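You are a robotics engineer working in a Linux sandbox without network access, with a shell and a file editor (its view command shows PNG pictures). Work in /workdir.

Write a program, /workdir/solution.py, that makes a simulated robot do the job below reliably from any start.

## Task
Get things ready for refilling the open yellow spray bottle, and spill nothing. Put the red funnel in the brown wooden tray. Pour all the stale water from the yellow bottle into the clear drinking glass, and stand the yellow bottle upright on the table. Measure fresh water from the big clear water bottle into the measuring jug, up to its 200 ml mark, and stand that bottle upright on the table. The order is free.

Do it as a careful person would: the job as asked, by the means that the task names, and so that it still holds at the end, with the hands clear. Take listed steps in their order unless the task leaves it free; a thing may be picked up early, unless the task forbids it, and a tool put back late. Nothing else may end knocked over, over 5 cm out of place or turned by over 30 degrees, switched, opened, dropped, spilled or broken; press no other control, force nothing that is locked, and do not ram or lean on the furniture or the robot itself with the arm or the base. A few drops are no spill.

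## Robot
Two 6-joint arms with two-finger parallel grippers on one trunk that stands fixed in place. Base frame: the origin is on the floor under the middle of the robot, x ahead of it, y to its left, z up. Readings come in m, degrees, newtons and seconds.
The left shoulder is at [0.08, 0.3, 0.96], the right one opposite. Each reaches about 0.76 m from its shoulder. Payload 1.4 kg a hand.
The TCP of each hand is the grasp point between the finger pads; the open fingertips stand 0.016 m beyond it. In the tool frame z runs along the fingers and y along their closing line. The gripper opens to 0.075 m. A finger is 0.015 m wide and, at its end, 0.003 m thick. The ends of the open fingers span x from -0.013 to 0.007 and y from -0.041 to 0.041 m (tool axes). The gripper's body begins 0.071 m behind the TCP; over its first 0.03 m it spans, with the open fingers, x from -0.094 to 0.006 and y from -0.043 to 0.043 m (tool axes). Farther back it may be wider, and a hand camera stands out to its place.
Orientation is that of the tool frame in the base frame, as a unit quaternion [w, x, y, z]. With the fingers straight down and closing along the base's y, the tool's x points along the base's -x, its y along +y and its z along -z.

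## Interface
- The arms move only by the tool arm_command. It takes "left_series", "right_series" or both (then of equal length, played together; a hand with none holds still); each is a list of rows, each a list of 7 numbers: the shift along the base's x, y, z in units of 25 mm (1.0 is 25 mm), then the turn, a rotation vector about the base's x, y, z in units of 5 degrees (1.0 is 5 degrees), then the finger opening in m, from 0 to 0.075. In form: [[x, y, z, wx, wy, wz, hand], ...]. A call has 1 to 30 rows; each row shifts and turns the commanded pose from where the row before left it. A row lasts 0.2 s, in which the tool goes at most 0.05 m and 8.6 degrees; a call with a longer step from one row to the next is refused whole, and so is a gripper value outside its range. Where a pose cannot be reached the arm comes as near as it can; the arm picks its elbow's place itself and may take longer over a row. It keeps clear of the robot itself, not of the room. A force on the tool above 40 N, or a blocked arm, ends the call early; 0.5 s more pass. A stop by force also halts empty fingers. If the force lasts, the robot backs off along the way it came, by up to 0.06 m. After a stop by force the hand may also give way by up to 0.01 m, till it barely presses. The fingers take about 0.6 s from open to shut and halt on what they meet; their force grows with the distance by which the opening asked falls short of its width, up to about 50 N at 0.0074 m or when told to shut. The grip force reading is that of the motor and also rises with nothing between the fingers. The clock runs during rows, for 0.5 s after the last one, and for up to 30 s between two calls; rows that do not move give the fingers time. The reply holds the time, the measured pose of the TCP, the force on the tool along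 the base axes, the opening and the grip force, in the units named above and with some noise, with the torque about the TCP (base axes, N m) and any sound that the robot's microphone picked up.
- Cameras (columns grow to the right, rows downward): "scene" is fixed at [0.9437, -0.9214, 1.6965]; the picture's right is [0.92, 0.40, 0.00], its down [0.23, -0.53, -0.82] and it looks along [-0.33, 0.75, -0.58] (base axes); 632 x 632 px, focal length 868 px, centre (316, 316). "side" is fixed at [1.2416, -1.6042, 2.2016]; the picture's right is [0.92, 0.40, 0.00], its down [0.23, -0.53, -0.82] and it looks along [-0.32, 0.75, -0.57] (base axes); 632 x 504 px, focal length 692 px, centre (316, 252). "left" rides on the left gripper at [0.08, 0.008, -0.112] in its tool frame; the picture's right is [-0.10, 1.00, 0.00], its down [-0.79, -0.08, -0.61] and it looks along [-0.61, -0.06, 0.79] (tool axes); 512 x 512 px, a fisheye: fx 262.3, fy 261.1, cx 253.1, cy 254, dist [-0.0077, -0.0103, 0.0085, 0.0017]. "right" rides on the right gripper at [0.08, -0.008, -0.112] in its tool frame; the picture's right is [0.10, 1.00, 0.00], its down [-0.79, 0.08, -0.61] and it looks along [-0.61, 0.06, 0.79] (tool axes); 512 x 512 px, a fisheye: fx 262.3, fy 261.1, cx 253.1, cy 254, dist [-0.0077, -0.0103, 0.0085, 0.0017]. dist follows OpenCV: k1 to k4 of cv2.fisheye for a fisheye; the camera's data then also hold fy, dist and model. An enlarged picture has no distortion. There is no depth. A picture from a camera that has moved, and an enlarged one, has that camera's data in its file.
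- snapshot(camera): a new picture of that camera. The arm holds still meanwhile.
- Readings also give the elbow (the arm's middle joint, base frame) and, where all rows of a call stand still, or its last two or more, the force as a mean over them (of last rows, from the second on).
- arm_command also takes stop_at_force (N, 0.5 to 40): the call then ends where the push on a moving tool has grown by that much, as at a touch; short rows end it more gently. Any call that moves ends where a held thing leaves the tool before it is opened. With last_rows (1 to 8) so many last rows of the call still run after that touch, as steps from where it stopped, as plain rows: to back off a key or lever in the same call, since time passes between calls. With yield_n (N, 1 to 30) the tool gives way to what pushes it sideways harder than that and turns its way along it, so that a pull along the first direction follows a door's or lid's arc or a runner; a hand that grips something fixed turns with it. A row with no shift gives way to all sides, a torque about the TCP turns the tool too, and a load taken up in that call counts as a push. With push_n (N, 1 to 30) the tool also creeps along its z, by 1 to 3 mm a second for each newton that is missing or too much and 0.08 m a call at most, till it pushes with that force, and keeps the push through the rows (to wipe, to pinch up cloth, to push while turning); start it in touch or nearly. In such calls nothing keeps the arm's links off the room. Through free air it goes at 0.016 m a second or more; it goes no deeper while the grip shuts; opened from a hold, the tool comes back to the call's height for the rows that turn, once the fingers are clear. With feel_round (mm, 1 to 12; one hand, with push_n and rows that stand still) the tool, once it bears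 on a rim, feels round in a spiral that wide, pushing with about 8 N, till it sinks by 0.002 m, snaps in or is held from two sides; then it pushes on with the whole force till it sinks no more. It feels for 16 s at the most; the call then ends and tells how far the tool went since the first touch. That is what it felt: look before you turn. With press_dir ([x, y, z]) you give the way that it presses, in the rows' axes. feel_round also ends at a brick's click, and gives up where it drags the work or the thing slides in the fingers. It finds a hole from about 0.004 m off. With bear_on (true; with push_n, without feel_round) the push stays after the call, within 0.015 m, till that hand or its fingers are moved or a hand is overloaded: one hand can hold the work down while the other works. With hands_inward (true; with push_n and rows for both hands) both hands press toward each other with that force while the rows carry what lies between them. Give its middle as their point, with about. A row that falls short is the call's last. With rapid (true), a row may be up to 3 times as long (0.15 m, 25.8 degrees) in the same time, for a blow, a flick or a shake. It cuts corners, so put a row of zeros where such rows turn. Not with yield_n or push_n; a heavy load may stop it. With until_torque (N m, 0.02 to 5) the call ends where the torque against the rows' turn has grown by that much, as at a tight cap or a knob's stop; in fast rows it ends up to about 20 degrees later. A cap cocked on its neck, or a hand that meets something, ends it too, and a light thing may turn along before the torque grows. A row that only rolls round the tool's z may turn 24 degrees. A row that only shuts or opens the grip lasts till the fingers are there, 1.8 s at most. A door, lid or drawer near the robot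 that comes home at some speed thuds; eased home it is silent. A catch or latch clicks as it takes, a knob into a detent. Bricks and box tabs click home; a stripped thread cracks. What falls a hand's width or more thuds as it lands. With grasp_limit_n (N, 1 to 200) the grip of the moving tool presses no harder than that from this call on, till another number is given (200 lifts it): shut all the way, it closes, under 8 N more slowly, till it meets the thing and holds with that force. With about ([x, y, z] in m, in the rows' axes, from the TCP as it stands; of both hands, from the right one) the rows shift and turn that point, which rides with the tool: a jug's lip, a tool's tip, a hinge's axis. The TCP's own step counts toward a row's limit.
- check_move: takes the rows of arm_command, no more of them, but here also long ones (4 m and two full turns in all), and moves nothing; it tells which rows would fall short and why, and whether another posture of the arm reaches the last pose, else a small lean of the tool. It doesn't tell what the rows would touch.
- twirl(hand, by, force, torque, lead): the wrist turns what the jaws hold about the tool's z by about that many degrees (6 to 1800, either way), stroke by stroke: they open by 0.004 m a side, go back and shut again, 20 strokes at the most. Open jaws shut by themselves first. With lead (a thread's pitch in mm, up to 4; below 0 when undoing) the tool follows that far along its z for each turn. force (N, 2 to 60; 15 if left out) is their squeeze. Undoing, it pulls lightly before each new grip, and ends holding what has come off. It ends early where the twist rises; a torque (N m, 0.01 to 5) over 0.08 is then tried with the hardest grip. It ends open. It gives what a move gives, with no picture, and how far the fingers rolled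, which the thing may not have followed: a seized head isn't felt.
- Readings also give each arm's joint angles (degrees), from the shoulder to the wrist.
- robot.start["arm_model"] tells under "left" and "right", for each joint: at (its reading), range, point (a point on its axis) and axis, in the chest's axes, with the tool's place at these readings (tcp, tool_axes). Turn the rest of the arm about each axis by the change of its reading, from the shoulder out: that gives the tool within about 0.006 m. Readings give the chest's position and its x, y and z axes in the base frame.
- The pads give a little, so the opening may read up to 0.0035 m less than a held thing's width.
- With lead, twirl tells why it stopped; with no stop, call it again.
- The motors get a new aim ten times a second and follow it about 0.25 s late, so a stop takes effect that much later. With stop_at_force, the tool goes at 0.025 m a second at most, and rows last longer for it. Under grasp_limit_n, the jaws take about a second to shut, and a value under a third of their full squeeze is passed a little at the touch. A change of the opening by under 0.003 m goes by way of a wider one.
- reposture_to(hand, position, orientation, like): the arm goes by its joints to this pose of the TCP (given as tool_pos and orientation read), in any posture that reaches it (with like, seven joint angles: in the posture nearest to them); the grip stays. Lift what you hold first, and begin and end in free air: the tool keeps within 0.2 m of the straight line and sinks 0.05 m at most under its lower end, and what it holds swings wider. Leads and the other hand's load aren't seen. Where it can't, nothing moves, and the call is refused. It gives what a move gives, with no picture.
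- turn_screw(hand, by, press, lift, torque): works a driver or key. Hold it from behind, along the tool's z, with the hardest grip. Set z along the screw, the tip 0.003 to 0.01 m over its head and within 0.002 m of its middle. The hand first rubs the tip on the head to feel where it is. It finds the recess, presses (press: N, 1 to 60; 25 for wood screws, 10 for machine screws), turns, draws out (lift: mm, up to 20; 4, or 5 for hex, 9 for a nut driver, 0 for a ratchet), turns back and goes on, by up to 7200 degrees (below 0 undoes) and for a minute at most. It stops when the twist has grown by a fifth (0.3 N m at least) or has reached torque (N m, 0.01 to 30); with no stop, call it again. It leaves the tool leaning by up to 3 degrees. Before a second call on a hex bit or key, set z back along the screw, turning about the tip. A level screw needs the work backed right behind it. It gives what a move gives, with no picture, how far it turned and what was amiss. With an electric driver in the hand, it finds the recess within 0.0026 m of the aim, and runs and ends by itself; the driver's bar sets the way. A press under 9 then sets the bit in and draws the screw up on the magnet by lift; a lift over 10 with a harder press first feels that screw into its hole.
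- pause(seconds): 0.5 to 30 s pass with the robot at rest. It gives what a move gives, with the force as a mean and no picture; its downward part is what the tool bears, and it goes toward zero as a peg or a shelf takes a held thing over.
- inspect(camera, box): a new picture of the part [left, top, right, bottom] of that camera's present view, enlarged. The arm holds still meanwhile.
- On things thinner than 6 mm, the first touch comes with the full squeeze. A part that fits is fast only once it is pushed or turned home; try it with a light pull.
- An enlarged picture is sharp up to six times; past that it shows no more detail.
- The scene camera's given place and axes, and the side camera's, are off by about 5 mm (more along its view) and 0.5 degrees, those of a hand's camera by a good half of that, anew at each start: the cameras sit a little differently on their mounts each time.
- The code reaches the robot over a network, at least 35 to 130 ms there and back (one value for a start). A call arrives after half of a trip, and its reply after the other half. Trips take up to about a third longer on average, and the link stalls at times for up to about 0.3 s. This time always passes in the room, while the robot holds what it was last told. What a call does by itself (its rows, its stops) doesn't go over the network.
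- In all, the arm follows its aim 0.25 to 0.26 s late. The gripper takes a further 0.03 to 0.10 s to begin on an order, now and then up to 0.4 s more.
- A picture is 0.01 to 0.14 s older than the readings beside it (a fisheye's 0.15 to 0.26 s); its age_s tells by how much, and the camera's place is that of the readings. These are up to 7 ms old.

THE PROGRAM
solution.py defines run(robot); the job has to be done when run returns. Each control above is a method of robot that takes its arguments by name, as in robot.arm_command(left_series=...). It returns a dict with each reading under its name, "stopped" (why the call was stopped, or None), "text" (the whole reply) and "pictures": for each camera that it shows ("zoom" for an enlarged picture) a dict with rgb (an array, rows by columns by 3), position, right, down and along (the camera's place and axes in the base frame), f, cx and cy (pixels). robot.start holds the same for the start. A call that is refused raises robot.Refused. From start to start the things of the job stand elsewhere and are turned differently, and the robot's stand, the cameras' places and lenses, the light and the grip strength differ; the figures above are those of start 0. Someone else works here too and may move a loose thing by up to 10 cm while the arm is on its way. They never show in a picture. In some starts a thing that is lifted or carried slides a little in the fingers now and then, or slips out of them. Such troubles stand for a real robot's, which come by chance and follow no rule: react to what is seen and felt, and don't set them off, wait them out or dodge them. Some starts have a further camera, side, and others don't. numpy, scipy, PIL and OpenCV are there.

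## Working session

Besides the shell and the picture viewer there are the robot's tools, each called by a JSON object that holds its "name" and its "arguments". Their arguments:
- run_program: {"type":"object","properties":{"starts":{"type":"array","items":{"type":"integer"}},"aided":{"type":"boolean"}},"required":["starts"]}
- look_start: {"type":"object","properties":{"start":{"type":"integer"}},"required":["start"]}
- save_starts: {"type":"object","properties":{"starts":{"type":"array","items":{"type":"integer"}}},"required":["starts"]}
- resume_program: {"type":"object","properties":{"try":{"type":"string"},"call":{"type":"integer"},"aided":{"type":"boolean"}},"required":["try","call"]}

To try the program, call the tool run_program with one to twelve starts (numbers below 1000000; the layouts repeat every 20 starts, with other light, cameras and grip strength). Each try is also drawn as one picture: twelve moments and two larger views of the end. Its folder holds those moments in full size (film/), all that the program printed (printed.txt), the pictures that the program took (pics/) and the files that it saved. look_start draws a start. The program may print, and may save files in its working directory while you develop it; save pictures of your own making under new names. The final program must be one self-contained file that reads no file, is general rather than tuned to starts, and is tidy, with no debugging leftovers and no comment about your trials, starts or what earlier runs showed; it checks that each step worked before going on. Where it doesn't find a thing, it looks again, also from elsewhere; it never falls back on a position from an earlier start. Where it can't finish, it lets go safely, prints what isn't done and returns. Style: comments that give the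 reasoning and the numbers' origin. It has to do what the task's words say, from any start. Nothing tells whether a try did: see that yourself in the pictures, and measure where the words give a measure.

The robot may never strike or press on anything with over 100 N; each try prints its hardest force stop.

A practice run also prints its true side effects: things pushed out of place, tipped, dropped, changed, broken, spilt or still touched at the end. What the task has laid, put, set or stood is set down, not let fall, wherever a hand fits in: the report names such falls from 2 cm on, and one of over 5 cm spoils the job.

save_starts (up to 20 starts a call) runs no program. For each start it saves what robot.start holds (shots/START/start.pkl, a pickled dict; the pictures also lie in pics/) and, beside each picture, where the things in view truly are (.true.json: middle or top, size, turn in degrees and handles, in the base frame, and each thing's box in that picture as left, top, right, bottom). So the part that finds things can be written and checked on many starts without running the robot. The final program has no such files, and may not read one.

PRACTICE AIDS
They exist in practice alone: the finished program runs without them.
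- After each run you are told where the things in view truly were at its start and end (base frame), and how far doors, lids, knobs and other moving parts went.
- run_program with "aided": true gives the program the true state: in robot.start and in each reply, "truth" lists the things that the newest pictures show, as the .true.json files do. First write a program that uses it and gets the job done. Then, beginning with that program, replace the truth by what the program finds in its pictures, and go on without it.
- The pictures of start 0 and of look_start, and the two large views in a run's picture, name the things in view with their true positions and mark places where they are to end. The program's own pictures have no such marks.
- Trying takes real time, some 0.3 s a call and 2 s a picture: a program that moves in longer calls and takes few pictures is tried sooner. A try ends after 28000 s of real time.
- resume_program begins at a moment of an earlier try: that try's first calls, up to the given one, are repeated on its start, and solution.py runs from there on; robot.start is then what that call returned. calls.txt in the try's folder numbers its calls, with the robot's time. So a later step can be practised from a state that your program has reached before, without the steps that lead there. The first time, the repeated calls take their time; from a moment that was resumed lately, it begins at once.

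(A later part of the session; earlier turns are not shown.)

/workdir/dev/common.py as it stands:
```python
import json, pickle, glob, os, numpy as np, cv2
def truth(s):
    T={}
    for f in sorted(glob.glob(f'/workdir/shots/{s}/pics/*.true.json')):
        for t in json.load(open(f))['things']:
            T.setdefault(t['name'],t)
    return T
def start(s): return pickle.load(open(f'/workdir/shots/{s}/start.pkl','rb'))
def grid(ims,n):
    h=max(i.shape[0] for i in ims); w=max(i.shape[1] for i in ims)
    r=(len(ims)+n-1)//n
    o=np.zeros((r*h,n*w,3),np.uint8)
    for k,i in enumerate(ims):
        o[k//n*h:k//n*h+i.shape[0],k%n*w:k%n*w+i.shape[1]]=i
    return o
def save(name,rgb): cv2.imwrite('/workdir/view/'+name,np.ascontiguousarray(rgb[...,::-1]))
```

```bash
cd /workdir; cat src/p8_job.py; cat dev/rec.py; cat dev/rl.py; cat dev/mkstate.py
```

```text
# ---------------------------------------------------------------------------
# The job.
# ---------------------------------------------------------------------------

TASKS = {
    "funnel": "putting the funnel in the tray",
    "yellow bottle": "emptying the yellow bottle into the glass and standing it up",
    "big bottle": "measuring 200 ml into the jug and standing the big bottle up",
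}
LEG = 0.22  # of a way, after which the things are looked at again
WANTED = millilitres(MARK)
# The big bottle is a third full: its water reaches the lip when it lies about level. From there each degree
# lets out 55 ml (its 27 by 7.5 cm surface, tipped about the lip), and the rest drains in about 5.5 s.
BRINK, ML_PER_DEGREE, DRAIN = rad(86), 55, 5.5
REACTION = 1.6  # s: a picture's age, half the time to the next one, tipping back, and the water's fall


class Job:
    def __init__(self, robot):
        self.robot = robot
        self.arms = {side: Arm(robot, side) for side in SIGN}
        self.room = Room()
        self.eyes = Eyes(robot, self.arms, self.room)
        self.homes = {}  # where each thing was picked up
        self.wetted, self.poured = set(), set()  # the bottles whose pouring has begun, and is complete

    # Getting about

    def rise(self, arm):
        """Go straight up out of the things, leaning the hand only as far as its wrist asks."""
        tool, leans = arm.tool, rad(np.arange(60))
        turns = turn(np.cross(heading(arm.posture[0]), UP) * leans[:, None]) @ tool.R
        path = []
        for z in np.arange(tool.p[2] + 0.02, 1.16, 0.02):
            options = arm.solve(Pose(np.tile([*tool.p[:2], z], (len(leans), 1)), turns))
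            path.append(options[np.argmax(options[:, 3] < rad(82))])
        if path:
            arm.play(np.array(path))

    def way(self, arm, goal):
        self.room.arms = {side: each.balls() for side, each in self.arms.items()}
        pour = POURS.get(arm.load and arm.load.name)
        most_tilt = max(pour.tilts[0], arm.held.tilt()) + rad(4) if pour else np.pi
        return route(self.room, arm, arm.posture, goal, max(arm.width, arm.opening), arm.load, most_tilt)

    def go(self, arm, *goals):
        """Travel to the first of these postures to which a way is free; returns its number.

        The things are looked at after each leg, and the hand's true pose is found before the last one.
        """
        for number, goal in enumerate(goals):
            path = self.way(arm, goal)
            if path is not None:
                break
        else:
            raise Trouble(f"no free way for the {arm.side} arm")
        stops = [q for a, b in zip(path, path[1:]) for q in np.linspace(a, b, int(travel(a, b) / LEG) + 2)[1:]]
        before = ([path[0]] + stops)[-2]
        tight = self.room.gap(arm, goal, arm.width, arm.load) < 0.05
        if tight and travel(before, goal) > 0.1:
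            stops.insert(-1, goal + (before - goal) * 0.06 / travel(before, goal))
        arm.trim = arm.trim / 2
        for q in stops[:-1]:
            arm.step(q, pace=1 if arm.load is None else 0.7)
            unsure = arm.blur(goal) > 0.006 or tight and q is stops[-2]
            self.eyes.review(*([arm.side] if unsure else []))
        arm.step(goal, pace=0.7)
        return number

    def park(self, arm):
        if travel(arm.posture, PARK[arm.side]) > 0.08:
            self.go(arm, PARK[arm.side])

    def persist(self, action, *args):
        """Do something, and plan it anew whenever a thing turns out to have been moved."""
        for _ in range(5):
            try:
                return action(*args)
            except Moved as news:
                print(f"Planning anew: {news}.")
                self.find_missing()
        raise Trouble("the things do not stay in place")

    def find_missing(self):
        """Look for things that are not where they were, also with a free hand from other places."""
        lookouts = [(arm, PARK[side] + rad(change) * [SIGN[side], 1, 1, 1, SIGN[side], SIGN[side]])
                    for change in ([0] * 6, [-40, 10, -10, 5, 0, -45], [25, 15, -20, 5, -5, -45])
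                    for side, arm in self.arms.items() if arm.load is None]
        for arm, posture in lookouts:
            if not self.room.missing:
                return
            for q in (self.way(arm, posture) or [])[1:]:
                arm.glide(q, pace=0.7, rest=1)
            self.eyes.seek([self.eyes.look(name) for name in [*self.eyes.fixed, *SIGN]])

    # Taking and putting down

    def take(self, name):
        """Pick a thing up in a way that suits its use; returns the arm."""
        if self.room.missing & {name, POURS[name].into if name in POURS else "tray"}:
            raise Trouble("not all that it takes was found")
        ways = plans(self.room, self.arms, name)
        if not ways:
            raise Trouble(f"neither arm can take and use the {name}")
        ways = [plan for plan in ways if plan.arm is ways[0].arm][:4]
        arm, grip = ways[0].arm, GRIPS[name]
        self.park(self.arms[OTHER[arm.side]])
        arm.opening = grip.opening
        plan = ways[self.go(arm, *(plan.q[3] for plan in ways))]
        thing = self.room.things[name]
        stand = Pose(thing.p, about(2, plan.azimuth))
        goal = stand @ plan.load.inv()
        way = way_in(name, goal) * grip.standoff
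        try:
            for share in (1, 0.5, 0):
                self.sight(arm, thing)
                if share < 1:
                    arm.settle(arm.reach(goal.shifted(-way * (share + 0.5))), 0.003)
                arm.slide(goal.shifted(-way * share))
            self.sight(arm, thing)
            arm.settle(arm.reach(goal), 0.002)
            arm.grip(0)
            if abs(arm.width - grip.width) > 0.009:
                raise Trouble(f"the fingers did not close on the {name}")
        except Trouble:
            arm.grip(grip.opening)
            arm.slide(goal.shifted(-way))
            raise
        arm.load, self.homes[name] = thing.at(arm.tool.inv() @ stand), stand
        del self.room.things[name]
        arm.slide(goal.shifted(UP * grip.rise))
        return arm

    def sight(self, arm, thing):
        """Find the hand's true pose, and make sure that the thing before it has stayed in place."""
        if not confirmed([self.eyes.look(arm.side)], thing):
            self.eyes.review()
        if arm.blur(arm.posture) > 0.005:
            raise Trouble(f"the {arm.side} hand's camera does not tell where it is")

    def inspect_load(self, arm):
        """Look over the things, the hand and what it holds with every camera; returns the views."""
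        views = self.eyes.review(*self.eyes.fixed, *SIGN)
        self.eyes.locate_load(arm, views + self.eyes.close_ups(views, arm.held))
        return views

    def put(self, arm):
        """Set the held thing down where it belongs, let go and draw the hand back."""
        name, grip = arm.load.name, GRIPS[arm.load.name]
        self.park(self.arms[OTHER[arm.side]])
        self.room.arms = {side: each.balls() for side, each in self.arms.items()}
        ways = (tray_places if name == "funnel" else table_places)(self.room, arm, arm.load, self.homes[name])
        ways = sorted(ways, key=lambda way: 0.15 * travel(arm.posture, way.q[-1]) - way.value)[:4]
        place = ways[self.go(arm, *(way.q[-1] for way in ways))].pose
        self.inspect_load(arm)
        goal = place @ arm.load.inv()
        arm.slide(goal.shifted(UP * 0.02))
        arm.lower(goal)
        thing, arm.load = arm.held, None
        self.room.things[name] = thing = thing.at(Pose([*thing.p[:2], place.p[2] - thing.shape.r.max() * np.sin(place.tilt())]))
        arm.grip(grip.opening)
        goal = goal.shifted((thing.p - place.p) * [1, 1, 0])
        self.eyes.look(arm.side)
        arm.settle(arm.reach(goal), 0.003)
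        arm.slide(goal.shifted(-way_in(name, goal) * grip.standoff))
        views = [self.eyes.look(camera) for camera in [arm.side, *self.eyes.fixed]]
        fit([(view, thing) for view in views], {thing: standing_slack(thing, 0.01)}, 0.012)

    # Pouring

    def pour(self, arm):
        """Bring the bottle over its vessel with the other hand watching, pour, and tip it back."""
        name, watcher = arm.load.name, self.arms[OTHER[arm.side]]
        pour = POURS[name]
        vessel = self.room.things[pour.into]
        self.park(watcher)
        self.room.arms = {watcher.side: watcher.balls()}
        ways = sorted(pours(self.room, arm, arm.load), key=lambda way: 0.15 * travel(arm.posture, way.q[0]) - way.value)[:4]
        way = ways[self.go(arm, *(way.q[0] for way in ways))]

        def lean(tilt):
            return arm.reach(pour_path(arm.load, vessel, *way.style, np.array([tilt])))[0]

        self.inspect_load(arm)
        pouring = [body(arm, q, arm.width, arm.load) for q in way.q]
        self.go(watcher, *watch_posts(self.room, watcher, vessel, pouring)[:4])
        try:
            for tilt in np.linspace(pour.tilts[0], BRINK - rad(3), 4):
                arm.step(lean(tilt), 0.4)
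            views = [view for view in self.inspect_load(arm) if view.name != arm.side]
            if not confirmed(views + self.eyes.close_ups(views, vessel), vessel) and belief(views, vessel)[0] < LIKELY:
                raise Trouble(f"the {vessel.name} can't be seen under the bottle")
            arm.settle(lean(BRINK - rad(2)), 0.003)
            gauge = Gauge(self.eyes, views, vessel, pouring[-2], name not in self.wetted)
            self.wetted.add(name)
            (self.empty if name == "yellow bottle" else self.measure)(arm, lean, gauge)
            self.poured.add(name)
        finally:
            for tilt in pour.tilts[::-1]:
                if arm.load is not None and tilt < arm.held.tilt() - rad(3):
                    arm.glide(lean(tilt), 0.7)

    def empty(self, arm, lean, gauge):
        """Tip the bottle slowly till its shoulder slopes down, and wait till the glass fills no more."""
        most = POURS[arm.load.name].tilts[-1]
        for tilt in np.linspace(rad(91), most, 10):
            arm.step(lean(tilt), 0.2)
        level = None
        for _ in range(4):
            self.robot.pause(seconds=2)
            before, level = level, gauge.read(2)
            if None not in (before, level) and abs(level - before) < 0.001 and arm.held.tilt() > most - rad(6):
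                return
        raise Trouble("the water was not seen to come to rest in the glass")

    def measure(self, arm, lean, gauge):
        """Pour up to the mark. Waves blur the level, so it is read again at rest, and topped up if low."""
        tilt = BRINK
        for _ in range(5):
            tilt = self.trickle(arm, lean, gauge, tilt) - rad(1)
            arm.glide(lean(tilt - rad(7)))
            self.robot.pause(seconds=3)
            level = gauge.read()
            if level is None:
                raise Trouble("no water is seen in the jug")
            self.amount = millilitres(level)
            if self.amount > WANTED - 6:
                return
        raise Trouble("the water in the jug stays under the mark")

    def trickle(self, arm, lean, gauge, tilt):
        """Tip the bottle bit by bit, so that the stream thins out as the water nears the mark."""
        readings, misses = [], 0
        while tilt < POURS[arm.load.name].tilts[-1] and misses < 3:
            arm.glide(lean(tilt), 0.5, rest=1 if readings else 4)
            level = gauge.read(2)
            if level is None:
                misses += bool(readings)
                tilt += rad(0.4) * (not readings)
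                continue
            readings, misses = readings[-3:] + [(arm.time, millilitres(level))], 0
            times, amounts = np.array(readings).T
            flow, amount = np.polyfit(times - arm.time, amounts, 1) if len(readings) > 2 else (0, amounts[-1])
            if amount + flow * REACTION > WANTED:
                break
            lacking = WANTED + 10 - amount - max(flow, 0) * DRAIN
            tilt += rad(np.clip(0.4 * lacking / ML_PER_DEGREE, 0, 0.3))
        return tilt

    # The whole

    def prepare(self):
        for arm in self.arms.values():
            self.rise(arm)
        for side, arm in self.arms.items():
            arm.glide(PARK[side], rest=2)
        views = self.eyes.survey()
        self.eyes.seek(views)
        self.find_missing()
        if "tray" in self.room.things:
            self.eyes.map_table(views)

    def done(self, name):
        thing, tray = self.room.things.get(name), self.room.things.get("tray")
        if thing is None or name in self.room.missing:
            return False
        if name in POURS:
            return name in self.poured
        return tray is not None and (np.abs((thing.p - tray.p) @ tray.R)[:2] < TRAY_INSIDE - 0.025).all()

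    def do(self, name):
        arm = self.persist(self.take, name)
        self.persist(self.inspect_load, arm)
        if name in POURS:
            self.persist(self.pour, arm)
        self.persist(self.put, arm)

    def clear_hands(self):
        """Set down whatever is held, and park both arms."""
        for arm in self.arms.values():
            if arm.load is not None:
                self.persist(self.put, arm)
        for arm in self.arms.values():
            self.persist(self.park, arm)
        self.find_missing()
        self.persist(self.eyes.review)

    def attempt(self, action, *args):
        try:
            action(*args)
        except (Trouble, self.robot.Refused) as trouble:
            print(f"Trouble: {trouble}.")
            if isinstance(trouble, Dropped):
                thing = trouble.thing
                self.room.things[thing.name] = thing.at(Pose([*thing.p[:2], TABLE]))
                self.room.missing.add(thing.name)
                trouble.arm.grip(OPEN)
            return False
        return True


def run(robot):
    job = Job(robot)
    job.attempt(job.prepare)
    for _ in range(3):
        for name in TASKS:
            if not job.done(name) and not job.attempt(job.do, name):
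                job.attempt(job.clear_hands)
        job.attempt(job.clear_hands)
        if all(map(job.done, TASKS)):
            break
    for name, task in TASKS.items():
        print(f"{'Done' if job.done(name) else 'Not done'}: {task}.")


# ---- development harness: records every call ----
import pickle, time as _time, traceback as _tb
np.set_printoptions(precision=1, suppress=True, linewidth=250)
class Rec:
    def __init__(s, robot):
        s.robot, s.start, s.Refused, s.n, s.tag, s.t, s.job = robot, robot.start, robot.Refused, -1, '', 0, None
        if 'exp' not in globals() and int(robot.start['pictures']['scene']['rgb'].sum()) % 2: s.start = dict(s.start, pictures={k: p for k, p in s.start['pictures'].items() if k != 'side'})
        s.truth, s.f, s.logf = {}, open('rec.pkl', 'wb'), open('log.txt', 'w')
        s.keep('start', {}, robot.start)
    def log(s, *a): print(s.n, '%.0fs' % s.t, *a, file=s.logf, flush=True)
    def keep(s, name, kw, r):
        r2 = dict(r); r2['pictures'] = {k: dict(p, rgb=cv2.imencode('.png', p['rgb'], [cv2.IMWRITE_PNG_COMPRESSION, 1])[1]) for k, p in r.get('pictures', {}).items()}
        s.n += 1; s.t = r.get('time', s.t); s.last = r
        pickle.dump(dict(name=name, kw=kw, reply=r2, tag=s.tag, state=s.job and s.state()), s.f); s.f.flush()
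        s.truth.update({t['name']: t for t in r.get('truth', [])})
        if r.get('stopped'): s.log('STOPPED', r['stopped'])
        for k in r:
            if 'sound' in k or 'heard' in k: s.log('SOUND', k, r[k])
    def state(s):
        j = s.job
        return dict(arms={h: dict(read=a.posture, errors=a.errors, doubt=a.doubt, trim=a.trim, told=a.told, width=a.width, opening=a.opening, mount=(a.mount.p, a.mount.R), load=a.load and (a.load.name, a.load.p, a.load.R)) for h, a in j.arms.items()},
                    things={n: (t.p, t.R) for n, t in j.room.things.items() if t is not None}, fixed={n: (c.p, c.R) for n, c in j.eyes.fixed.items()},
                    homes={n: (t.p, t.R) for n, t in j.homes.items()}, wetted=sorted(j.wetted), poured=sorted(j.poured), missing=sorted(j.room.missing))
    def __getattr__(s, name):
        def call(**kw):
            r = getattr(s.robot, name)(**kw); s.keep(name, kw, r); return r
        return call
TRUE = {'funnel': 'funnel', 'yellow bottle': 'yellow spray bottle', 'glass': 'tumbler', 'jug': 'measuring jug', 'big bottle': 'big water bottle', 'tray': 'tray'}
def true_pose(R, name):
    t = R.truth.get(TRUE[name])
    if t is None: return None
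    c = np.array(t.get('centre', t.get('top'))); M = about(2, rad(t['yaw']))
    return Pose(np.array([c[0], c[1], t.get('foot_top_z', [.75])[0]]) - M[:, 0] * {'jug': .0135, 'funnel': .0055}.get(name, 0), M)
def instrument(R):
    def wrap(cls, name, before=None, after=None):
        f = getattr(cls, name)
        def g(self, *a, **k):
            b = before(self, *a) if before else None
            try: r = f(self, *a, **k)
            except Trouble as e:
                if not hasattr(e, 'seen'): e.seen = 1; R.log('!!', name, e)
                raise
            if after: after(self, r, b, *a)
            return r
        setattr(cls, name, g)
    def stage(name):
        def b(self, *a):
            x = a[0] if a else ''; R.tag = name + ' ' + (x if isinstance(x, str) else (x.side[0] + ' ' + (x.load.name[:3] if x.load else ''))); R.log('==', R.tag, 'wall %.0f' % (_time.time() - T0))
        return b
    def errs(self, *a): R.log('   err', {n[:3]: ((t.p - true_pose(R, n).p) * 1000).round(0).astype(int).tolist() for n, t in self.room.things.items() if true_pose(R, n)}, self.room.missing or '')
    init = Job.__init__
    def init2(self, robot): init(self, robot); R.job = self
    Job.__init__ = init2
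    wrap(Job, 'prepare', stage('prepare'), errs); wrap(Job, 'put', stage('put'), errs)
    wrap(Job, 'take', stage('take'), lambda s, arm, b, n: R.log('   taken', arm.side, arm.width))
    for n in ('pour', 'clear_hands', 'empty', 'trickle'): wrap(Job, n, stage(n))
    wrap(Job, 'measure', None, lambda s, *a: R.log('   amount %.0f' % s.amount))
    wrap(Job, 'way', None, lambda s, p, b, arm, goal: R.log('   way', arm.side[0], p and len(p), 'goal', deg(goal).round().astype(int), 'gap %.0f' % (1000 * s.room.gap(arm, goal, arm.width, arm.load))))
    def hand(s, r, b, arm, view):
        d = b[0].inv() @ arm.tool
        if True:
            R.log('     hand', arm.side[0], 'ok' if arm.errors is not b[1] else 'NO', 'blur %.0f>%.0f' % (b[2] * 1000, arm.blur(arm.posture) * 1000), deg(arm.errors[3:6]), 'd %.1f %.1f' % (norm(d.p) * 1000, deg(norm(rotvec(d.R)))), ' '.join('%s%.2f/%.1f' % (t.name[:1], *view.agreement(t)) for t in s.room.things.values() if view.agreement(t)[1] > .2))
    wrap(Eyes, 'locate_hand', lambda s, arm, v: (arm.tool, arm.errors, arm.blur(arm.posture)), hand)
    wrap(Eyes, 'locate_load', lambda s, arm, v: arm.held, lambda s, r, b, arm, v: R.log('     load %.2f' % r, 'd', (arm.held.p + arm.held.R[:, 2] * GRIPS[b.name].height - b.p - b.R[:, 2] * GRIPS[b.name].height) * 1000, 'tilt %.1f > %.1f' % (deg(b.tilt()), deg(arm.held.tilt())), 'w', arm.width))
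    wrap(Eyes, 'search', None, lambda s, r, b, views, name, c, h: R.log('     search', name[:3], len(views), 'old %.2f/%.1f' % belief(views, s.room.things[name]) if name in s.room.things else '', 'new %.2f' % r[1], r[0] and ((r[0].p - c) * 1000).round()))
    wrap(Eyes, 'review'); wrap(Arm, 'play'); wrap(Arm, 'reach')
    wrap(Arm, 'lower', None, lambda s, r, b, goal: R.log('     lowered: foot %.1f' % ((s.held.p[2] - TABLE) * 1000), 'tilt %.1f' % deg(s.held.tilt())))
    wrap(Gauge, '__init__', None, lambda s, *a: R.log('   gauge', [v.name for v in s.views]))
    def rd(s, r, b, *a):
        arm = next((x for x in R.job.arms.values() if x.load), None)
        R.log('     level', r and '%.1f mm %.0f ml' % (r * 1000, millilitres(r)), 'tilt %.1f' % deg(arm.held.tilt()) if arm else '')
    wrap(Gauge, 'read', None, rd)
_run, T0 = run, _time.time()
def run(robot):
    R = Rec(robot); instrument(R)
    try: (exp if 'exp' in globals() else _run)(R)
    except Exception: _tb.print_exc()
    R.log('end', 'wall %.0f' % (_time.time() - T0), 'cpu %.0f' % _time.process_time())
from lib import *
def load(run):
    f=glob.glob(f'/workdir/runs/{run}*/rec.pkl')[0]; o=open(f,'rb'); L=[]
    while True:
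        try: x=pickle.load(o)
        except EOFError: return L
        if isinstance(x,list): return x
        L.append(x)
def pic(e,k=None):
    P=e['reply']['pictures']; p=P[k] if k else next(iter(P.values())); return dict(p,rgb=cv2.imdecode(p['rgb'],cv2.IMREAD_COLOR))
def label(im,t):
    im=np.ascontiguousarray(im); cv2.putText(im,str(t),(4,18),0,.6,(0,0,0),3); cv2.putText(im,str(t),(4,18),0,.6,(255,255,0),1); return im
def show(L,idx,n,size=400,name='a.png',gain=1.):
    ims=[]
    for i in idx:
        im=pic(L[i])['rgb']; c=L[i]['kw'].get('camera')
        if c in SIGN: im=im[::-1,::-1]
        im=np.clip(im*gain,0,255).astype(np.uint8)
        ims.append(label(cv2.resize(im,(size,size*im.shape[0]//im.shape[1]),interpolation=cv2.INTER_AREA),'%d %s %s'%(i,c,L[i]['tag'])))
    save(name,grid(ims,n))
def pics(L,lo=1,hi=None,cam=None,name=None): return [i for i in range(lo,min(hi or len(L),len(L))) if L[i]['reply']['pictures'] and (cam is None or L[i]['kw'].get('camera') in cam) and (name is None or L[i]['name']==name)]
def chain_of(L,i,h): a=L[i]['state']['arms'][h]; return Chain(h,np.array(a['errors'])),np.array(a['read'])
def view_of(L,i):
    e=L[i]; st=e['state']; c=e['kw']['camera']; k=min(i+1,len(L)-1); S={}
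    for h,a in st['arms'].items():
        ch,q=chain_of(L,i,h); cc,rr=body(ch,q,a['width']); m=np.r_[0:CAMERA.start,FINGERS] if h==c else np.r_[0:len(rr)]; S[h]=cc[m],rr[m]
    if c in st['fixed']: cam=Pose(*L[k]['state']['fixed'][c])
    else: cam=chain_of(L,k,c)[0].forward(chain_of(L,i,c)[1])@Pose(*st['arms'][c]['mount'])
    return View(c,pic(e),cam,S)
def held_of(L,i):
    for h,a in L[i]['state']['arms'].items():
        if a['load']: ch,q=chain_of(L,i,h); t=Thing(*a['load']); return t.at(ch.forward(q)@t)
def things_of(L,i): return {n:Thing(n,*v) for n,v in L[i]['state']['things'].items()}
def times(run,L):
    T=[float(l.split()[1]) for l in open(glob.glob(f'/workdir/runs/{run}*/calls.txt')[0])]; return [0]+T[-(len(L)-1):]
# mkstate.py RUN CALL: writes state.py with the job's state at that call
import sys; from rl import *
L=load(sys.argv[1]); k=int(sys.argv[2])
def lit(x):
    if isinstance(x,np.ndarray): return x.tolist()
    if isinstance(x,dict): return {a:lit(b) for a,b in x.items() if a not in('rgb','truth','text')}
    if isinstance(x,(list,tuple)): return [lit(a) for a in x]
    if isinstance(x,np.generic): return x.item()
    return x
st=L[min(k+1,len(L)-1)]['state']
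open('state.py','w').write('STATE=%r\nSTART0=%r\n'%(lit(st),lit(load(sys.argv[3] if len(sys.argv)>3 else sys.argv[1])[0]['reply']))+'''
def restore(R):
    now=R.start; R.start=dict(START0); j=R.job=Job(R); A=np.array
    for h,a in j.arms.items():
        s=STATE['arms'][h]; a.note(now); a.doubt=A(s['doubt']); a.errors,a.trim,a.told=A(s['errors']),A(s['trim']),A(s['told']); a.mount=Pose(*s['mount'])
        if s['load']: a.load=Thing(*s['load']); a.opening=0
    j.room.things={n:Thing(n,*v) for n,v in STATE['things'].items()}
    j.eyes.fixed={n:Pose(*v) for n,v in STATE['fixed'].items()}
    tray=j.room.things['tray']; back=tray.R[:,1]*np.sign(tray.R[0,1]); j.room.wall=back,back@tray.p+.19
    j.homes={n:Pose(*v) for n,v in STATE['homes'].items()}; j.wetted,j.poured,j.room.missing=(set(STATE[k]) for k in ('wetted','poured','missing'))
    return j
''')
print(k,L[k]['name'],L[k]['reply']['time'],list(L[k]['reply'].keys()))
```

```bash
cd /workdir; ls runs; grep -H amount runs/011_*/log.txt; grep -H -E "STOPPED|SOUND|!!" runs/011_*/log.txt; grep -H "^.* end" runs/011_*/log.txt; cat dev/x4.py; cat dev/lib.py
```

```text
002_start1
003_start1
004_start19
005_start5
006_start5
007_start5
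008_start5
009_start5
010_start0
010_start1
010_start2
011_start0
011_start3
011_start4
011_start6
011_start7
011_start8
012_start7
013_start7
runs/011_start0/log.txt:332 294s    amount 194
runs/011_start3/log.txt:334 314s    amount 198
runs/011_start4/log.txt:332 286s    amount 193
runs/011_start6/log.txt:396 348s    amount 201
runs/011_start8/log.txt:412 340s    amount 197
runs/011_start0/log.txt:48 50s !! reach a pose is out of the left arm's reach
runs/011_start4/log.txt:231 224s SOUND heard crack
runs/011_start6/log.txt:288 273s !! review the glass is gone from its place
runs/011_start7/log.txt:250 250s SOUND heard crack
runs/011_start7/log.txt:270 269s STOPPED stopped in row 6 (left hand): the arm was blocked; the commanded pose is now the measured one
runs/011_start7/log.txt:271 270s !! play the left arm was stopped: stopped in row 6 (left hand): the arm was blocked; the commanded pose is now the measured one
runs/011_start7/log.txt:301 298s !! review the big bottle is gone from its place
runs/011_start7/log.txt:362 342s !! review the big bottle is gone from its place
runs/011_start7/log.txt:423 391s !! review the big bottle is gone from its place
runs/011_start0/log.txt:379 338s end wall 1230 cpu 29
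runs/011_start3/log.txt:391 365s end wall 1306 cpu 31
runs/011_start4/log.txt:395 338s end wall 1280 cpu 33
runs/011_start6/log.txt:456 396s end wall 1449 cpu 35
runs/011_start7/log.txt:432 408s end wall 833 cpu 45
runs/011_start8/log.txt:476 393s end wall 1607 cpu 36
def exp(R):
    j=restore(R); a=j.arms['left']; c=Chain('left')
    def mv(goal,n,rest=1,tag=''):
        e=(1-np.cos(np.linspace(0,np.pi,n+1)[1:]))/2; Q=a.told+(goal-a.told)*np.append(e,np.ones(rest))[:,None]
        P=c.forward(np.vstack([a.told,Q])); rows=np.c_[np.diff(P.p,axis=0)/.025,deg(rotvec(P.R[1:]@inverse(P.R[:-1])))/5,np.zeros(len(Q))]
        r=R.arm_command(left_series=rows.tolist()); a.note(r); a.told=goal
        print(tag,n,rest,'t',r['time'],deg(a.posture),'lag',deg(goal-a.posture),r['stopped'] and r['stopped'][:18])
        if r['stopped']:
            p=c.forward(goal); x,y,z,w=Rotation.from_matrix(p.R).as_quat()
            try:
                r=R.reposture_to(hand='left',position=p.p.tolist(),orientation=[w,x,y,z],like=r['left_joint angles']); a.note(r); print('   repost t',r['time'],deg(a.posture),'lag',deg(goal-a.posture),r['stopped'] and r['stopped'][:60])
            except R.Refused as e: print('refused',e)
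    q=rad([-42.7,24,123.2,-58.7,-9.5,-80.8])
    mv(q,5,1,'same')
    q=rad([-52,20,112,-42,-5,-65]); mv(q,10,1,'up')
    for yaw in (-5,-20,-35):
        for n,rest in ((12,0),(12,3),(4,1)):
            mv(q+rad([0,0,0,3,yaw+5,0]),4,0,'down'); mv(q+rad([0,0,0,-5,yaw+5,0]),n,rest,'lift')
# loads the parts of the program into one namespace
import glob as _g
for _f in sorted(_g.glob('/workdir/src/p[0-9]_*.py')): exec(compile(open(_f).read(),_f,'exec'))
from common import *
np.set_printoptions(precision=3,suppress=True,linewidth=200)
NAMES={'funnel':'funnel','yellow bottle':'yellow spray bottle','glass':'tumbler','jug':'measuring jug','big bottle':'big water bottle','tray':'tray'}
def true_things(T):
    if isinstance(T,list): T={t['name']:t for t in T}
    o={}
    for k,n in NAMES.items():
        if n in T:
            t=T[n]; c=np.array(t.get('centre',t.get('top'))); R=about(2,np.radians(t['yaw']))
            z=t.get('foot_top_z',[.75])[0]
            o[k]=Thing(k,np.array([c[0],c[1],z])-R[:,0]*{'jug':.0135,'funnel':.0055}.get(k,0),R)
    return o
def true_room(T):
    if isinstance(T,list): T={t['name']:t for t in T}
    room=Room(); room.things=true_things(T); t=room.things['tray']; n=t.R[:,1]*np.sign(t.R[0,1]); room.wall=(n,n@t.p+.19)
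    X,Y=np.meshgrid((np.arange(MAP_SIZE[0])+.5)*CELL+MAP_CORNER[0],(np.arange(MAP_SIZE[1])+.5)*CELL+MAP_CORNER[1],indexing='ij')
    for k,r in (('sponge',.055),('teaspoon',.05),('hand mirror',.08)):
        if k in T: c=T[k].get('centre',T[k].get('top')); room.open_table=np.minimum(room.open_table,np.maximum(np.hypot(X-c[0],Y-c[1])-r,0)).astype(np.float32)
    return room
def read_joints(r,side):
    a=np.radians(r[side+'_joint angles']); s=-SIGN[side]
    return np.array([s*a[0],a[1],a[3],a[4],s*(a[5]-np.pi/2),s*a[6]])
def screens_for(r,own=None):
    C=[];R=[]
    for h in SIGN:
        c,rr=body(Chain(h),read_joints(r,h),r[h+'_gripper_width'])
        if h==own: k=np.r_[12:24,28:len(rr)]; c,rr=c[k],rr[k]
        C.append(c);R.append(rr)
    return np.vstack(C),np.concatenate(R)
def overlay(v,things,im=None,pr=None,r=1):
    im=v.lens['rgb'].copy() if im is None else im; pr=pr or v.project
    for t in things:
        P,N,K=t.contour(v.camera.p); k=v.sees(P)
        for u,kk in zip(pr(P[k]),K[k]):
            if np.abs(u).max()<5000: cv2.circle(im,tuple(u.round().astype(int)),r,(255,0,255) if kk else (0,255,0),-1)
    return im
def crop(v,P,half,size=500):
    eye=v.camera.p; a=unit(P-eye); r=unit(np.cross(a,UP)); d=np.cross(a,r); f=size/2/half*np.linalg.norm(P-eye)
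    g=(np.arange(size)-size/2)/f; X=eye+a+g[None,:,None]*r+g[:,None,None]*d; u=v.project(X).astype(np.float32)
    def pr(Q): D=(Q-eye)@np.array([r,d,a]).T; return D[...,:2]/D[...,2:]*f+size/2
    return cv2.remap(v.lens['rgb'],u[...,0],u[...,1],cv2.INTER_CUBIC),pr
def links(side,q): return Chain(side).links(q)
def forward(side,q): return Chain(side).forward(q)
def solve(side,t): return Chain(side).solve(t)
```

```bash
cd /workdir; cat runs/011_start3/log.txt | cut -c1-200; cat runs/011_start3/printed.txt
```

```text
0 0s == prepare  wall 0
5 12s      search fun 1  new 0.84 [-240.   12.    0.]
5 12s      search yel 1  new 0.74 [ 45. 214.   0.]
5 12s      search big 1  new 0.76 [-179. -218.    0.]
5 12s      search jug 1  new 0.70 [-89. -29.   0.]
5 12s      search gla 1  new 0.78 [-175.  177.    0.]
5 12s      search tra 1  new 0.78 [130. -45.   0.]
11 12s      hand l ok blur 15>3 [ 2.6 -1.  -2.6] d 14.0 3.8 f0.85/1.0 y0.51/1.0 b0.83/1.0 j0.71/1.0 g0.88/1.0 t0.69/1.0
12 12s      hand r ok blur 15>3 [ 3.2 -1.8 -1. ] d 12.8 3.4 f0.91/1.0 y0.75/1.0 b0.85/0.9 j0.75/1.0 g0.82/1.0 t0.65/1.0
12 12s    err {'fun': [1, -3, 0], 'yel': [3, -4, 0], 'big': [0, -3, 0], 'jug': [1, -3, 0], 'gla': [2, -3, 0], 'tra': [1, -4, 0]} 
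12 12s == take funnel wall 33
12 12s    way l 3 goal [-29  -2 151 -10  35  36] gap 35
14 23s      hand l ok blur 3>2 [ 2.7 -0.9 -2.3] d 1.5 0.3 f0.90/1.0 y0.53/1.0 b0.82/1.0 j0.66/1.0 g0.89/1.0 t0.71/1.0
20 29s      hand l ok blur 5>1 [ 3.2 -1.7 -3. ] d 1.4 0.9 f0.96/1.0 b0.60/1.0 j0.50/0.7 g0.95/0.4 t0.37/0.7
23 31s      hand l ok blur 1>1 [ 3.2 -1.7 -2.9] d 1.0 0.2 f0.96/1.0 b0.57/1.0 j0.48/0.8 g0.79/0.4 t0.42/0.6
25 32s      hand l ok blur 1>1 [ 3.1 -1.7 -3. ] d 0.4 0.1 f0.96/1.0 b0.61/1.0 j0.48/0.8 g0.71/0.3 t0.45/0.6
29 35s      hand l ok blur 2>1 [ 3.1 -1.8 -3.1] d 0.5 0.0 f0.96/1.0 b0.56/0.8 j0.50/0.7 t0.52/0.6
33 39s      hand l ok blur 2>1 [ 3.1 -1.9 -3.3] d 1.0 0.2 f0.95/1.0 b0.56/0.7 j0.50/0.7 t0.56/0.5
38 46s    taken left 0.0146
40 46s      hand l ok blur 3>1 [ 3.  -2.  -3.4] d 1.1 0.0 j0.47/1.0 t0.51/0.6
41 46s      hand r ok blur 3>2 [ 3.3 -1.7 -0.9] d 1.5 0.1 y0.76/1.0 b0.86/0.9 j0.76/1.0 g0.80/0.4 t0.67/1.0
42 46s      load 0.91 d [ 1.2 -0.3 -0.4] tilt 0.2 > 0.7 w 0.0146
42 46s == put l fun wall 80
42 46s    way l 7 goal [-23  57  57  14   1   3] gap 41
50 57s      hand l ok blur 6>3 [ 2.9 -1.9 -3.3] d 3.9 0.4 b0.74/0.3
55 63s      hand l ok blur 5>1 [ 2.9 -1.8 -3.4] d 4.0 0.4 t0.70/0.6
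57 63s      hand r ok blur 2>2 [ 3.4 -1.7 -0.9] d 0.3 0.0 y0.73/0.9 b0.84/0.9 j0.76/1.0 g0.85/1.0 t0.69/0.9
60 65s      hand l ok blur 2>1 [ 2.8 -1.8 -3.5] d 2.0 0.2 t0.67/0.7
61 65s      hand r ok blur 2>2 [ 3.2 -1.7 -1. ] d 0.2 0.2 y0.76/0.9 b0.84/0.9 j0.75/1.0 g0.85/1.0 t0.61/0.9
61 65s      load 0.75 d [-0.2 -0.8 -0.4] tilt 0.4 > 0.6 w 0.0146
69 74s      lowered: foot 10.8 tilt 1.0
71 75s      hand l ok blur 5>1 [ 2.8 -2.1 -3.4] d 1.3 0.2 t0.57/0.7 f0.83/1.0
78 83s      hand l ok blur 3>1 [ 2.6 -2.2 -3.4] d 1.5 0.2 j0.85/0.2 t0.67/1.0 f0.91/1.0
79 83s    err {'yel': [3, -4, 0], 'big': [0, -3, 0], 'jug': [1, -3, 0], 'gla': [2, -3, 0], 'tra': [1, -4, 0], 'fun': [2, -4, 0]} 
79 83s == take yellow bottle wall 139
79 83s    way l 4 goal [  1  27 141 -60  16   9] gap 28
87 92s      hand l ok blur 5>1 [ 2.4 -2.1 -3.3] d 2.3 0.5 y0.87/0.9 t0.62/0.6 f0.40/1.0
90 93s      hand l ok blur 2>1 [ 2.3 -2.2 -3.4] d 2.4 0.5 y0.88/1.0 j0.57/0.4 t0.66/0.8 f0.42/1.0
92 95s      hand l ok blur 1>1 [ 2.3 -2.3 -3.4] d 0.6 0.1 y0.89/1.0 j0.61/0.4 t0.64/0.8 f0.40/1.0
96 98s      hand l ok blur 2>1 [ 2.3 -2.1 -3.3] d 1.3 0.3 y0.85/1.0 j0.79/0.2 t0.70/0.7 f0.37/1.0
100 102s      hand l ok blur 2>1 [ 2.3 -2.  -3.3] d 1.0 0.1 y0.81/1.0 t0.64/0.5 f0.33/1.0
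106 109s    taken left 0.0601
108 109s      hand l ok blur 4>1 [ 2.3 -2.  -3.3] d 1.8 0.2 t0.64/0.5 f0.60/1.0
109 109s      hand r ok blur 2>1 [ 3.2 -1.8 -1.1] d 0.4 0.1 b0.85/0.9 j0.75/1.0 g0.83/1.0 t0.62/1.0 f0.71/1.0
110 109s      load 0.84 d [-1.4 -0.2 -0.3] tilt 0.8 > 0.4 w 0.0601
110 109s == pour l yel wall 179
110 109s    way l 6 goal [-23   6 111  55  -2 -85] gap 53
125 126s      hand l ok blur 4>1 [ 2.9 -1.9 -3.2] d 4.2 0.3 j0.84/0.6 t0.74/0.6 f0.78/1.0
126 126s      hand r ok blur 1>1 [ 3.2 -1.8 -1.1] d 0.2 0.0 b0.85/0.9 j0.76/1.0 g0.77/0.4 t0.62/1.0 f0.72/1.0
127 126s      load 0.84 d [ 0.9 -0.1 -1.4] tilt 64.3 > 63.4 w 0.06
127 126s    way r 2 goal [-12 -36  97  68  -5 -44] gap 72
134 133s      hand l ok blur 2>1 [ 3.  -2.  -3.2] d 0.7 0.1 j0.82/0.9 t0.70/0.8 f0.75/1.0
135 133s      hand r ok blur 1>1 [ 3.2 -1.8 -1.1] d 0.7 0.1 b0.86/0.9 j0.74/1.0 g0.85/0.3 t0.64/1.0 f0.70/1.0
136 133s      load 0.84 d [-0.8 -0.2 -1.1] tilt 82.8 > 84.0 w 0.06
140 135s    gauge ['scene', 'right']
140 135s == empty l yel wall 227
153 156s      level 29.1 mm 197 ml tilt 130.1
156 159s      level 29.1 mm 197 ml tilt 130.1
161 166s == put l yel wall 318
161 166s    way l 4 goal [ -2  26 120 -37  13   8] gap 51
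163 171s      hand l ok blur 5>1 [ 2.7 -2.  -2.9] d 3.4 0.2 b0.89/0.7 j0.69/0.4 g0.92/1.0 t0.56/0.3
175 188s      hand l ok blur 6>2 [ 2.6 -1.9 -3. ] d 4.0 0.5 t0.69/0.5 f0.56/1.0
176 188s      hand r ok blur 1>1 [ 3.2 -1.8 -1. ] d 0.5 0.1 b0.85/0.9 j0.73/1.0 g0.86/1.0 t0.64/1.0 f0.69/1.0
177 188s      load 0.82 d [-2.5  0.5  0.8] tilt 0.6 > 1.3 w 0.0597
186 198s      lowered: foot 1.7 tilt 0.8
188 200s      hand l ok blur 5>1 [ 2.6 -2.  -3.3] d 2.3 0.3 t0.66/0.5 f0.37/1.0 y0.80/1.0
195 207s      hand l ok blur 3>1 [ 2.8 -2.2 -3.5] d 1.3 0.4 j0.63/0.4 t0.69/0.8 f0.36/1.0 y0.87/1.0
196 207s    err {'big': [0, -3, 0], 'jug': [1, -3, 0], 'gla': [2, -3, 0], 'tra': [1, -4, 0], 'fun': [2, -4, 0], 'yel': [0, -4, 0]} 
196 207s == take big bottle wall 374
196 207s    way l 7 goal [-61  25 138 -75  -8   3] gap 27
210 224s      hand l ok blur 5>1 [ 2.  -2.  -3.2] d 3.7 0.6 b0.79/0.5 j0.59/0.8 t0.56/0.7 f0.87/1.0
217 230s      hand l ok blur 4>1 [ 2.  -1.9 -3.3] d 1.5 0.1 b0.82/0.8 j0.30/0.4 t0.56/0.3
220 231s      hand l ok blur 1>1 [ 2.  -1.8 -3.3] d 2.2 0.3 b0.82/0.8 j0.28/0.3 t0.51/0.3
222 232s      hand l ok blur 1>1 [ 2.  -1.8 -3.3] d 0.2 0.0 b0.83/0.8 j0.29/0.3 t0.47/0.3
226 236s      hand l ok blur 2>1 [ 2.  -1.8 -3.2] d 0.9 0.1 b0.74/0.7 t0.53/0.2
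230 240s      hand l ok blur 3>1 [ 2.  -1.8 -3.3] d 0.8 0.1 b0.58/0.6
238 250s    taken left 0.0617
240 250s      hand l NO blur 4>4 [ 2.  -1.8 -3.3] d 0.0 0.0 
241 250s      hand r ok blur 1>1 [ 3.2 -1.7 -1. ] d 0.3 0.1 j0.56/0.4 g0.81/0.7 t0.71/0.7 f0.71/0.9
242 250s      load 0.56 d [ 2.9  0.5 -4.2] tilt 2.0 > 1.7 w 0.0617
242 250s == pour l big wall 439
242 250s    way l 4 goal [-55  19 126 -48 -25 -57] gap 63
249 257s      hand l ok blur 5>1 [ 2.8 -2.1 -3.1] d 3.1 0.8 j0.67/0.8 t0.58/1.0 f0.27/1.0 y0.51/0.7
250 257s      hand r ok blur 1>1 [ 3.1 -1.7 -0.9] d 0.2 0.1 j0.47/0.7 g0.81/0.7 t0.68/0.9 f0.87/1.0
251 257s      load 0.59 d [ 1.4 -0.4  4. ] tilt 51.3 > 51.3 w 0.0617
251 257s    way r 2 goal [ -1  30  54  82 -36 -21] gap 74
262 270s      hand l ok blur 3>1 [ 2.8 -2.1 -3.2] d 0.9 0.2 j0.90/0.5 t0.50/0.6 y0.38/0.4
263 270s      hand r ok blur 6>2 [ 3.  -2.4 -1.6] d 7.0 0.9 j0.61/0.8 t0.70/1.0 f0.82/1.0 y0.62/1.0
263 270s      load 0.62 d [-2.1  4.2 -3.2] tilt 82.4 > 82.1 w 0.0617
270 275s    gauge ['right', 'scene']
270 275s == trickle l big wall 490
273 277s      level None tilt 85.0
276 279s      level None tilt 85.1
279 281s      level None tilt 85.9
282 282s      level None tilt 86.2
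285 284s      level None tilt 86.9
288 286s      level None tilt 87.3
291 288s      level None tilt 87.7
294 290s      level None tilt 88.2
297 292s      level None tilt 88.2
300 294s      level None tilt 88.7
303 295s      level None tilt 89.4
306 297s      level None tilt 89.6
309 299s      level None tilt 90.4
312 301s      level None tilt 91.2
315 303s      level 13.1 mm 77 ml tilt 91.7
318 304s      level 14.4 mm 86 ml tilt 92.3
321 305s      level 17.7 mm 111 ml tilt 92.3
324 306s      level 19.8 mm 127 ml tilt 93.4
327 308s      level 24.6 mm 163 ml tilt 93.9
330 309s      level 27.2 mm 182 ml tilt 93.9
334 314s      level 29.3 mm 198 ml tilt 87.7
334 314s    amount 198
337 318s == put l big wall 1175
337 318s    way r 2 goal [-12 -36  98  67  -5 -45] gap 73
342 324s    way l 3 goal [-60  26 111 -45  -6   1] gap 50
347 329s      hand l NO blur 6>6 [ 2.8 -2.1 -3.2] d 0.0 0.0 
348 329s      hand r ok blur 3>2 [ 3.1 -2.7 -1.5] d 2.0 0.5 j0.72/0.4 g0.80/0.9 t0.72/0.7 f0.58/0.9
349 329s      load 0.49 d [ 0.2 -6.6  2. ] tilt 0.8 > 2.5 w 0.0616
358 340s      lowered: foot 1.3 tilt 1.0
360 341s      hand l ok blur 7>1 [ 2.7 -1.7 -3.1] d 4.2 0.5 b0.61/0.6
369 351s      hand l ok blur 3>1 [ 2.8 -1.9 -3.1] d 2.8 0.3 j0.33/0.4 t0.54/0.3 b0.67/0.8
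370 351s    err {'jug': [1, -3, 0], 'gla': [2, -3, 0], 'tra': [1, -4, 0], 'fun': [2, -4, 0], 'yel': [0, -4, 0], 'big': [-2, -4, 0]} 
370 351s == clear_hands  wall 1272
370 351s    way l 4 goal [ 12 -36  98  67   5  45] gap 71
373 352s      hand l ok blur 1>1 [ 2.9 -1.8 -3.1] d 1.2 0.1 j0.32/0.3 t0.52/0.3 b0.68/0.8
376 354s      hand l ok blur 2>1 [ 2.4 -2.2 -3.2] d 2.6 0.3 j0.46/0.3 t0.61/0.2 b0.68/0.8
379 356s      hand l ok blur 2>1 [ 2.7 -1.6 -2.9] d 1.9 0.3 j0.69/0.7 t0.62/0.5 b0.74/0.8
382 358s      hand l ok blur 2>1 [ 2.3 -1.3 -2.9] d 1.8 0.3 j0.72/0.9 t0.59/0.7 f0.92/1.0 b0.75/0.8
385 361s      hand l ok blur 2>1 [ 2.2 -1.3 -2.7] d 1.1 0.1 j0.75/1.0 t0.67/1.0 f0.84/1.0 y0.50/0.6 b0.78/0.7
388 363s      hand l ok blur 2>1 [ 2.2 -1.2 -2.8] d 1.3 0.2 j0.74/1.0 g0.89/0.8 t0.70/1.0 f0.81/1.0 y0.39/1.0 b0.81/0.8
391 365s      hand l ok blur 2>1 [ 2.4 -1.4 -2.7] d 1.3 0.1 j0.70/1.0 g0.90/1.0 t0.68/1.0 f0.77/1.0 y0.46/1.0 b0.86/1.0
391 365s end wall 1306 cpu 31
Done: putting the funnel in the tray.
Done: emptying the yellow bottle into the glass and standing it up.
Done: measuring 200 ml into the jug and standing the big bottle up.
```

```bash
cd /workdir; cat runs/012_start7/printed.txt | cut -c1-160; echo; cat runs/013_start7/printed.txt | cut -c1-160; cat dev/x3.py
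```

```text
Traceback (most recent call last):
  File "solution.py", line 1780, in run
    R = Rec(robot); instrument(R)
  File "solution.py", line 1712, in __init__
    if int(robot.start['pictures']['scene']['rgb'].sum()) % 2: s.start = dict(s.start, pictures={k: p for k, p in s.start['pictures'].items() if k != 'side'})
           ~~~~~~~~~~~~~~~~~~~~~~~^^^^^^^^^
KeyError: 'scene'

same 5 1 t 268.5 [-42.5  25.  124.  -51.9 -10.2 -76.8] lag [-0.2 -1.  -0.8 -6.8  0.7 -4. ] None
up 10 1 t 271.7 [-51.6  23.6 114.5 -31.5  -6.3 -59.1] lag [ -0.4  -3.6  -2.5 -10.5   1.3  -5.9] stopped in row 11 
   repost t 272.5 [-51.7  22.7 114.2 -35.7  -6.  -61.3] lag [-0.3 -2.7 -2.2 -6.3  1.  -3.7] None
down 4 0 t 273.9 [-51.9  22.5 114.  -34.4  -5.9 -61.6] lag [-0.1 -2.5 -2.  -4.6  0.9 -3.4] None
lift 12 0 t 277.3 [-52.   23.2 114.5 -34.3  -6.2 -58.5] lag [  0.   -3.2  -2.5 -12.7   1.2  -6.5] stopped in row 12 
   repost t 278.1 [-52.   22.6 114.  -40.5  -5.9 -61.3] lag [ 0.  -2.6 -2.  -6.5  0.9 -3.7] None
down 4 0 t 279.5 [-51.9  22.4 113.8 -33.7  -5.5 -61.6] lag [-0.1 -2.4 -1.8 -5.3  0.5 -3.4] None
lift 12 3 t 283.5 [-52.   23.1 114.4 -34.3  -6.  -58.4] lag [  0.   -3.1  -2.4 -12.7   1.   -6.6] stopped in row 15 
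   repost t 284.3 [-51.8  22.7 114.2 -40.6  -5.5 -61.5] lag [-0.2 -2.7 -2.2 -6.4  0.5 -3.5] None
down 4 0 t 285.8 [-51.8  22.4 114.  -34.1  -5.6 -61.7] lag [-0.2 -2.4 -2.  -4.9  0.6 -3.3] None
lift 4 1 t 287.8 [-51.9  23.3 114.7 -34.7  -5.9 -58.5] lag [ -0.1  -3.3  -2.7 -12.3   0.9  -6.5] stopped in row 5 (
   repost t 288.6 [-51.8  22.8 114.2 -40.8  -5.7 -61.3] lag [-0.2 -2.8 -2.2 -6.2  0.7 -3.7] None
down 4 0 t 290.0 [-51.9  22.7 114.  -33.6 -20.3 -61.6] lag [-0.1 -2.7 -2.  -5.4  0.3 -3.4] None
lift 12 0 t 293.4 [-52.   23.3 114.6 -33.6 -20.6 -58.6] lag [  0.   -3.3  -2.6 -13.4   0.6  -6.4] stopped in row 12 
   repost t 294.2 [-52.   22.9 114.2 -40.1 -20.4 -61.5] lag [ 0.  -2.9 -2.2 -6.9  0.4 -3.5] None
down 4 0 t 295.7 [-52.   22.5 114.2 -33.8 -20.5 -61.7] lag [ 0.  -2.5 -2.2 -5.2  0.5 -3.3] None
lift 12 3 t 299.7 [-52.   23.4 114.7 -33.3 -20.6 -58.7] lag [  0.   -3.4  -2.7 -13.7   0.6  -6.3] stopped in row 15 
   repost t 300.5 [-51.9  22.8 114.1 -39.9 -20.5 -61.5] lag [-0.1 -2.8 -2.1 -7.1  0.5 -3.5] None
down 4 0 t 301.9 [-52.   22.6 113.8 -33.7 -20.5 -61.8] lag [ 0.  -2.6 -1.8 -5.3  0.5 -3.2] None
lift 4 1 t 303.9 [-52.   23.6 114.7 -33.7 -20.6 -58.7] lag [  0.   -3.6  -2.7 -13.3   0.6  -6.3] stopped in row 5 (
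   repost t 304.7 [-52.   23.  114.1 -40.2 -20.3 -61.3] lag [ 0.  -3.  -2.1 -6.8  0.3 -3.7] None
down 4 0 t 306.7 [-52.1  23.7 114.8 -27.1 -34.7 -59.2] lag [  0.1  -3.7  -2.8 -11.9  -0.3  -5.8] stopped in row 4 (
   repost t 307.5 [-52.   22.8 114.  -32.1 -34.9 -62. ] lag [ 0.  -2.8 -2.  -6.9 -0.1 -3. ] None
lift 12 0 t 311.0 [-51.9  23.5 114.8 -33.  -35.1 -58.9] lag [ -0.1  -3.5  -2.8 -14.    0.1  -6.1] stopped in row 12 
   repost t 311.9 [-52.   22.8 114.4 -40.3 -35.1 -61.4] lag [ 0.  -2.8 -2.4 -6.7  0.1 -3.6] None
down 4 0 t 313.7 [-52.   23.4 114.9 -26.8 -35.1 -59.2] lag [  0.   -3.4  -2.9 -12.2   0.1  -5.8] stopped in row 4 (
   repost t 314.5 [-52.1  22.9 114.1 -32.4 -35.3 -61.8] lag [ 0.1 -2.9 -2.1 -6.6  0.3 -3.2] None
lift 12 3 t 318.6 [-52.   23.3 114.9 -33.2 -35.  -58.8] lag [  0.   -3.3  -2.9 -13.8   0.   -6.2] stopped in row 15 
   repost t 319.3 [-52.1  22.8 113.9 -39.7 -35.2 -62. ] lag [ 0.1 -2.8 -1.9 -7.3  0.2 -3. ] None
down 4 0 t 321.2 [-52.   23.7 114.7 -27.2 -35.  -59.3] lag [  0.   -3.7  -2.7 -11.8   0.   -5.7] stopped in row 4 (
   repost t 322.0 [-52.   22.9 114.2 -32.3 -35.3 -62.1] lag [ 0.  -2.9 -2.2 -6.7  0.3 -2.9] None
lift 4 1 t 324.0 [-52.   23.7 114.9 -33.1 -35.2 -59. ] lag [  0.   -3.7  -2.9 -13.9   0.2  -6. ] stopped in row 5 (
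   repost t 324.8 [-52.   22.8 114.  -39.5 -35.  -61.6] lag [ 0.  -2.8 -2.  -7.5  0.  -3.4] None
def exp(R):
    j=restore(R); E=j.eyes; n='big bottle'; arm=j.arms['right']; other=j.arms['left']; arm.opening=0
    home=Pose((.608,-.256,.75),about(2,rad(7.5))); style=(rad(82.5),rad(-82.5),.015)
    rec=j.room.things['jug']; pour=POURS[n]
    Q=lambda t:arm.reach(pour_path(arm.load,rec,*style,np.atleast_1d(t)))[0]
    sv=E.look('scene'); ov=E.look('left')
    def shots():
        E.enlarge(sv,rec.p+UP*.09,.13); E.enlarge(ov,rec.p+UP*.1,.14); 
    for t in (85,86,87,88,89,90,91,92,93,94):
        R.tag='%s %d'%(n[:3],t); arm.step(Q(rad(t)),.3); th=arm.tool@arm.load
        print(len(R.log),'tilt',t,'%.1f'%deg(th.tilt()),arm.time,arm.width,R.last[arm.side+'_ft_force'],R.last[arm.side+'_wrist_torque'],R.last['text'][-120:] if 'sound' in R.last['text'] else '')
        shots(); R.pause(seconds=2); shots(); E.look('right')
    R.tag='back'
    for t in pour.tilts[::-1]:
        if t<th.tilt(): arm.glide(Q(t),.7)
    j.put(arm,home); print(len(R.log),'put'); j.park(arm); R.tag='end'
    for v in [E.look(c) for c in E.fixed]+[E.sight_hand(a) for a in j.arms.values()]:
        for n in ('jug',): t=j.room.things[n]; E.enlarge(v,t.p+UP*.06,.09)
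```

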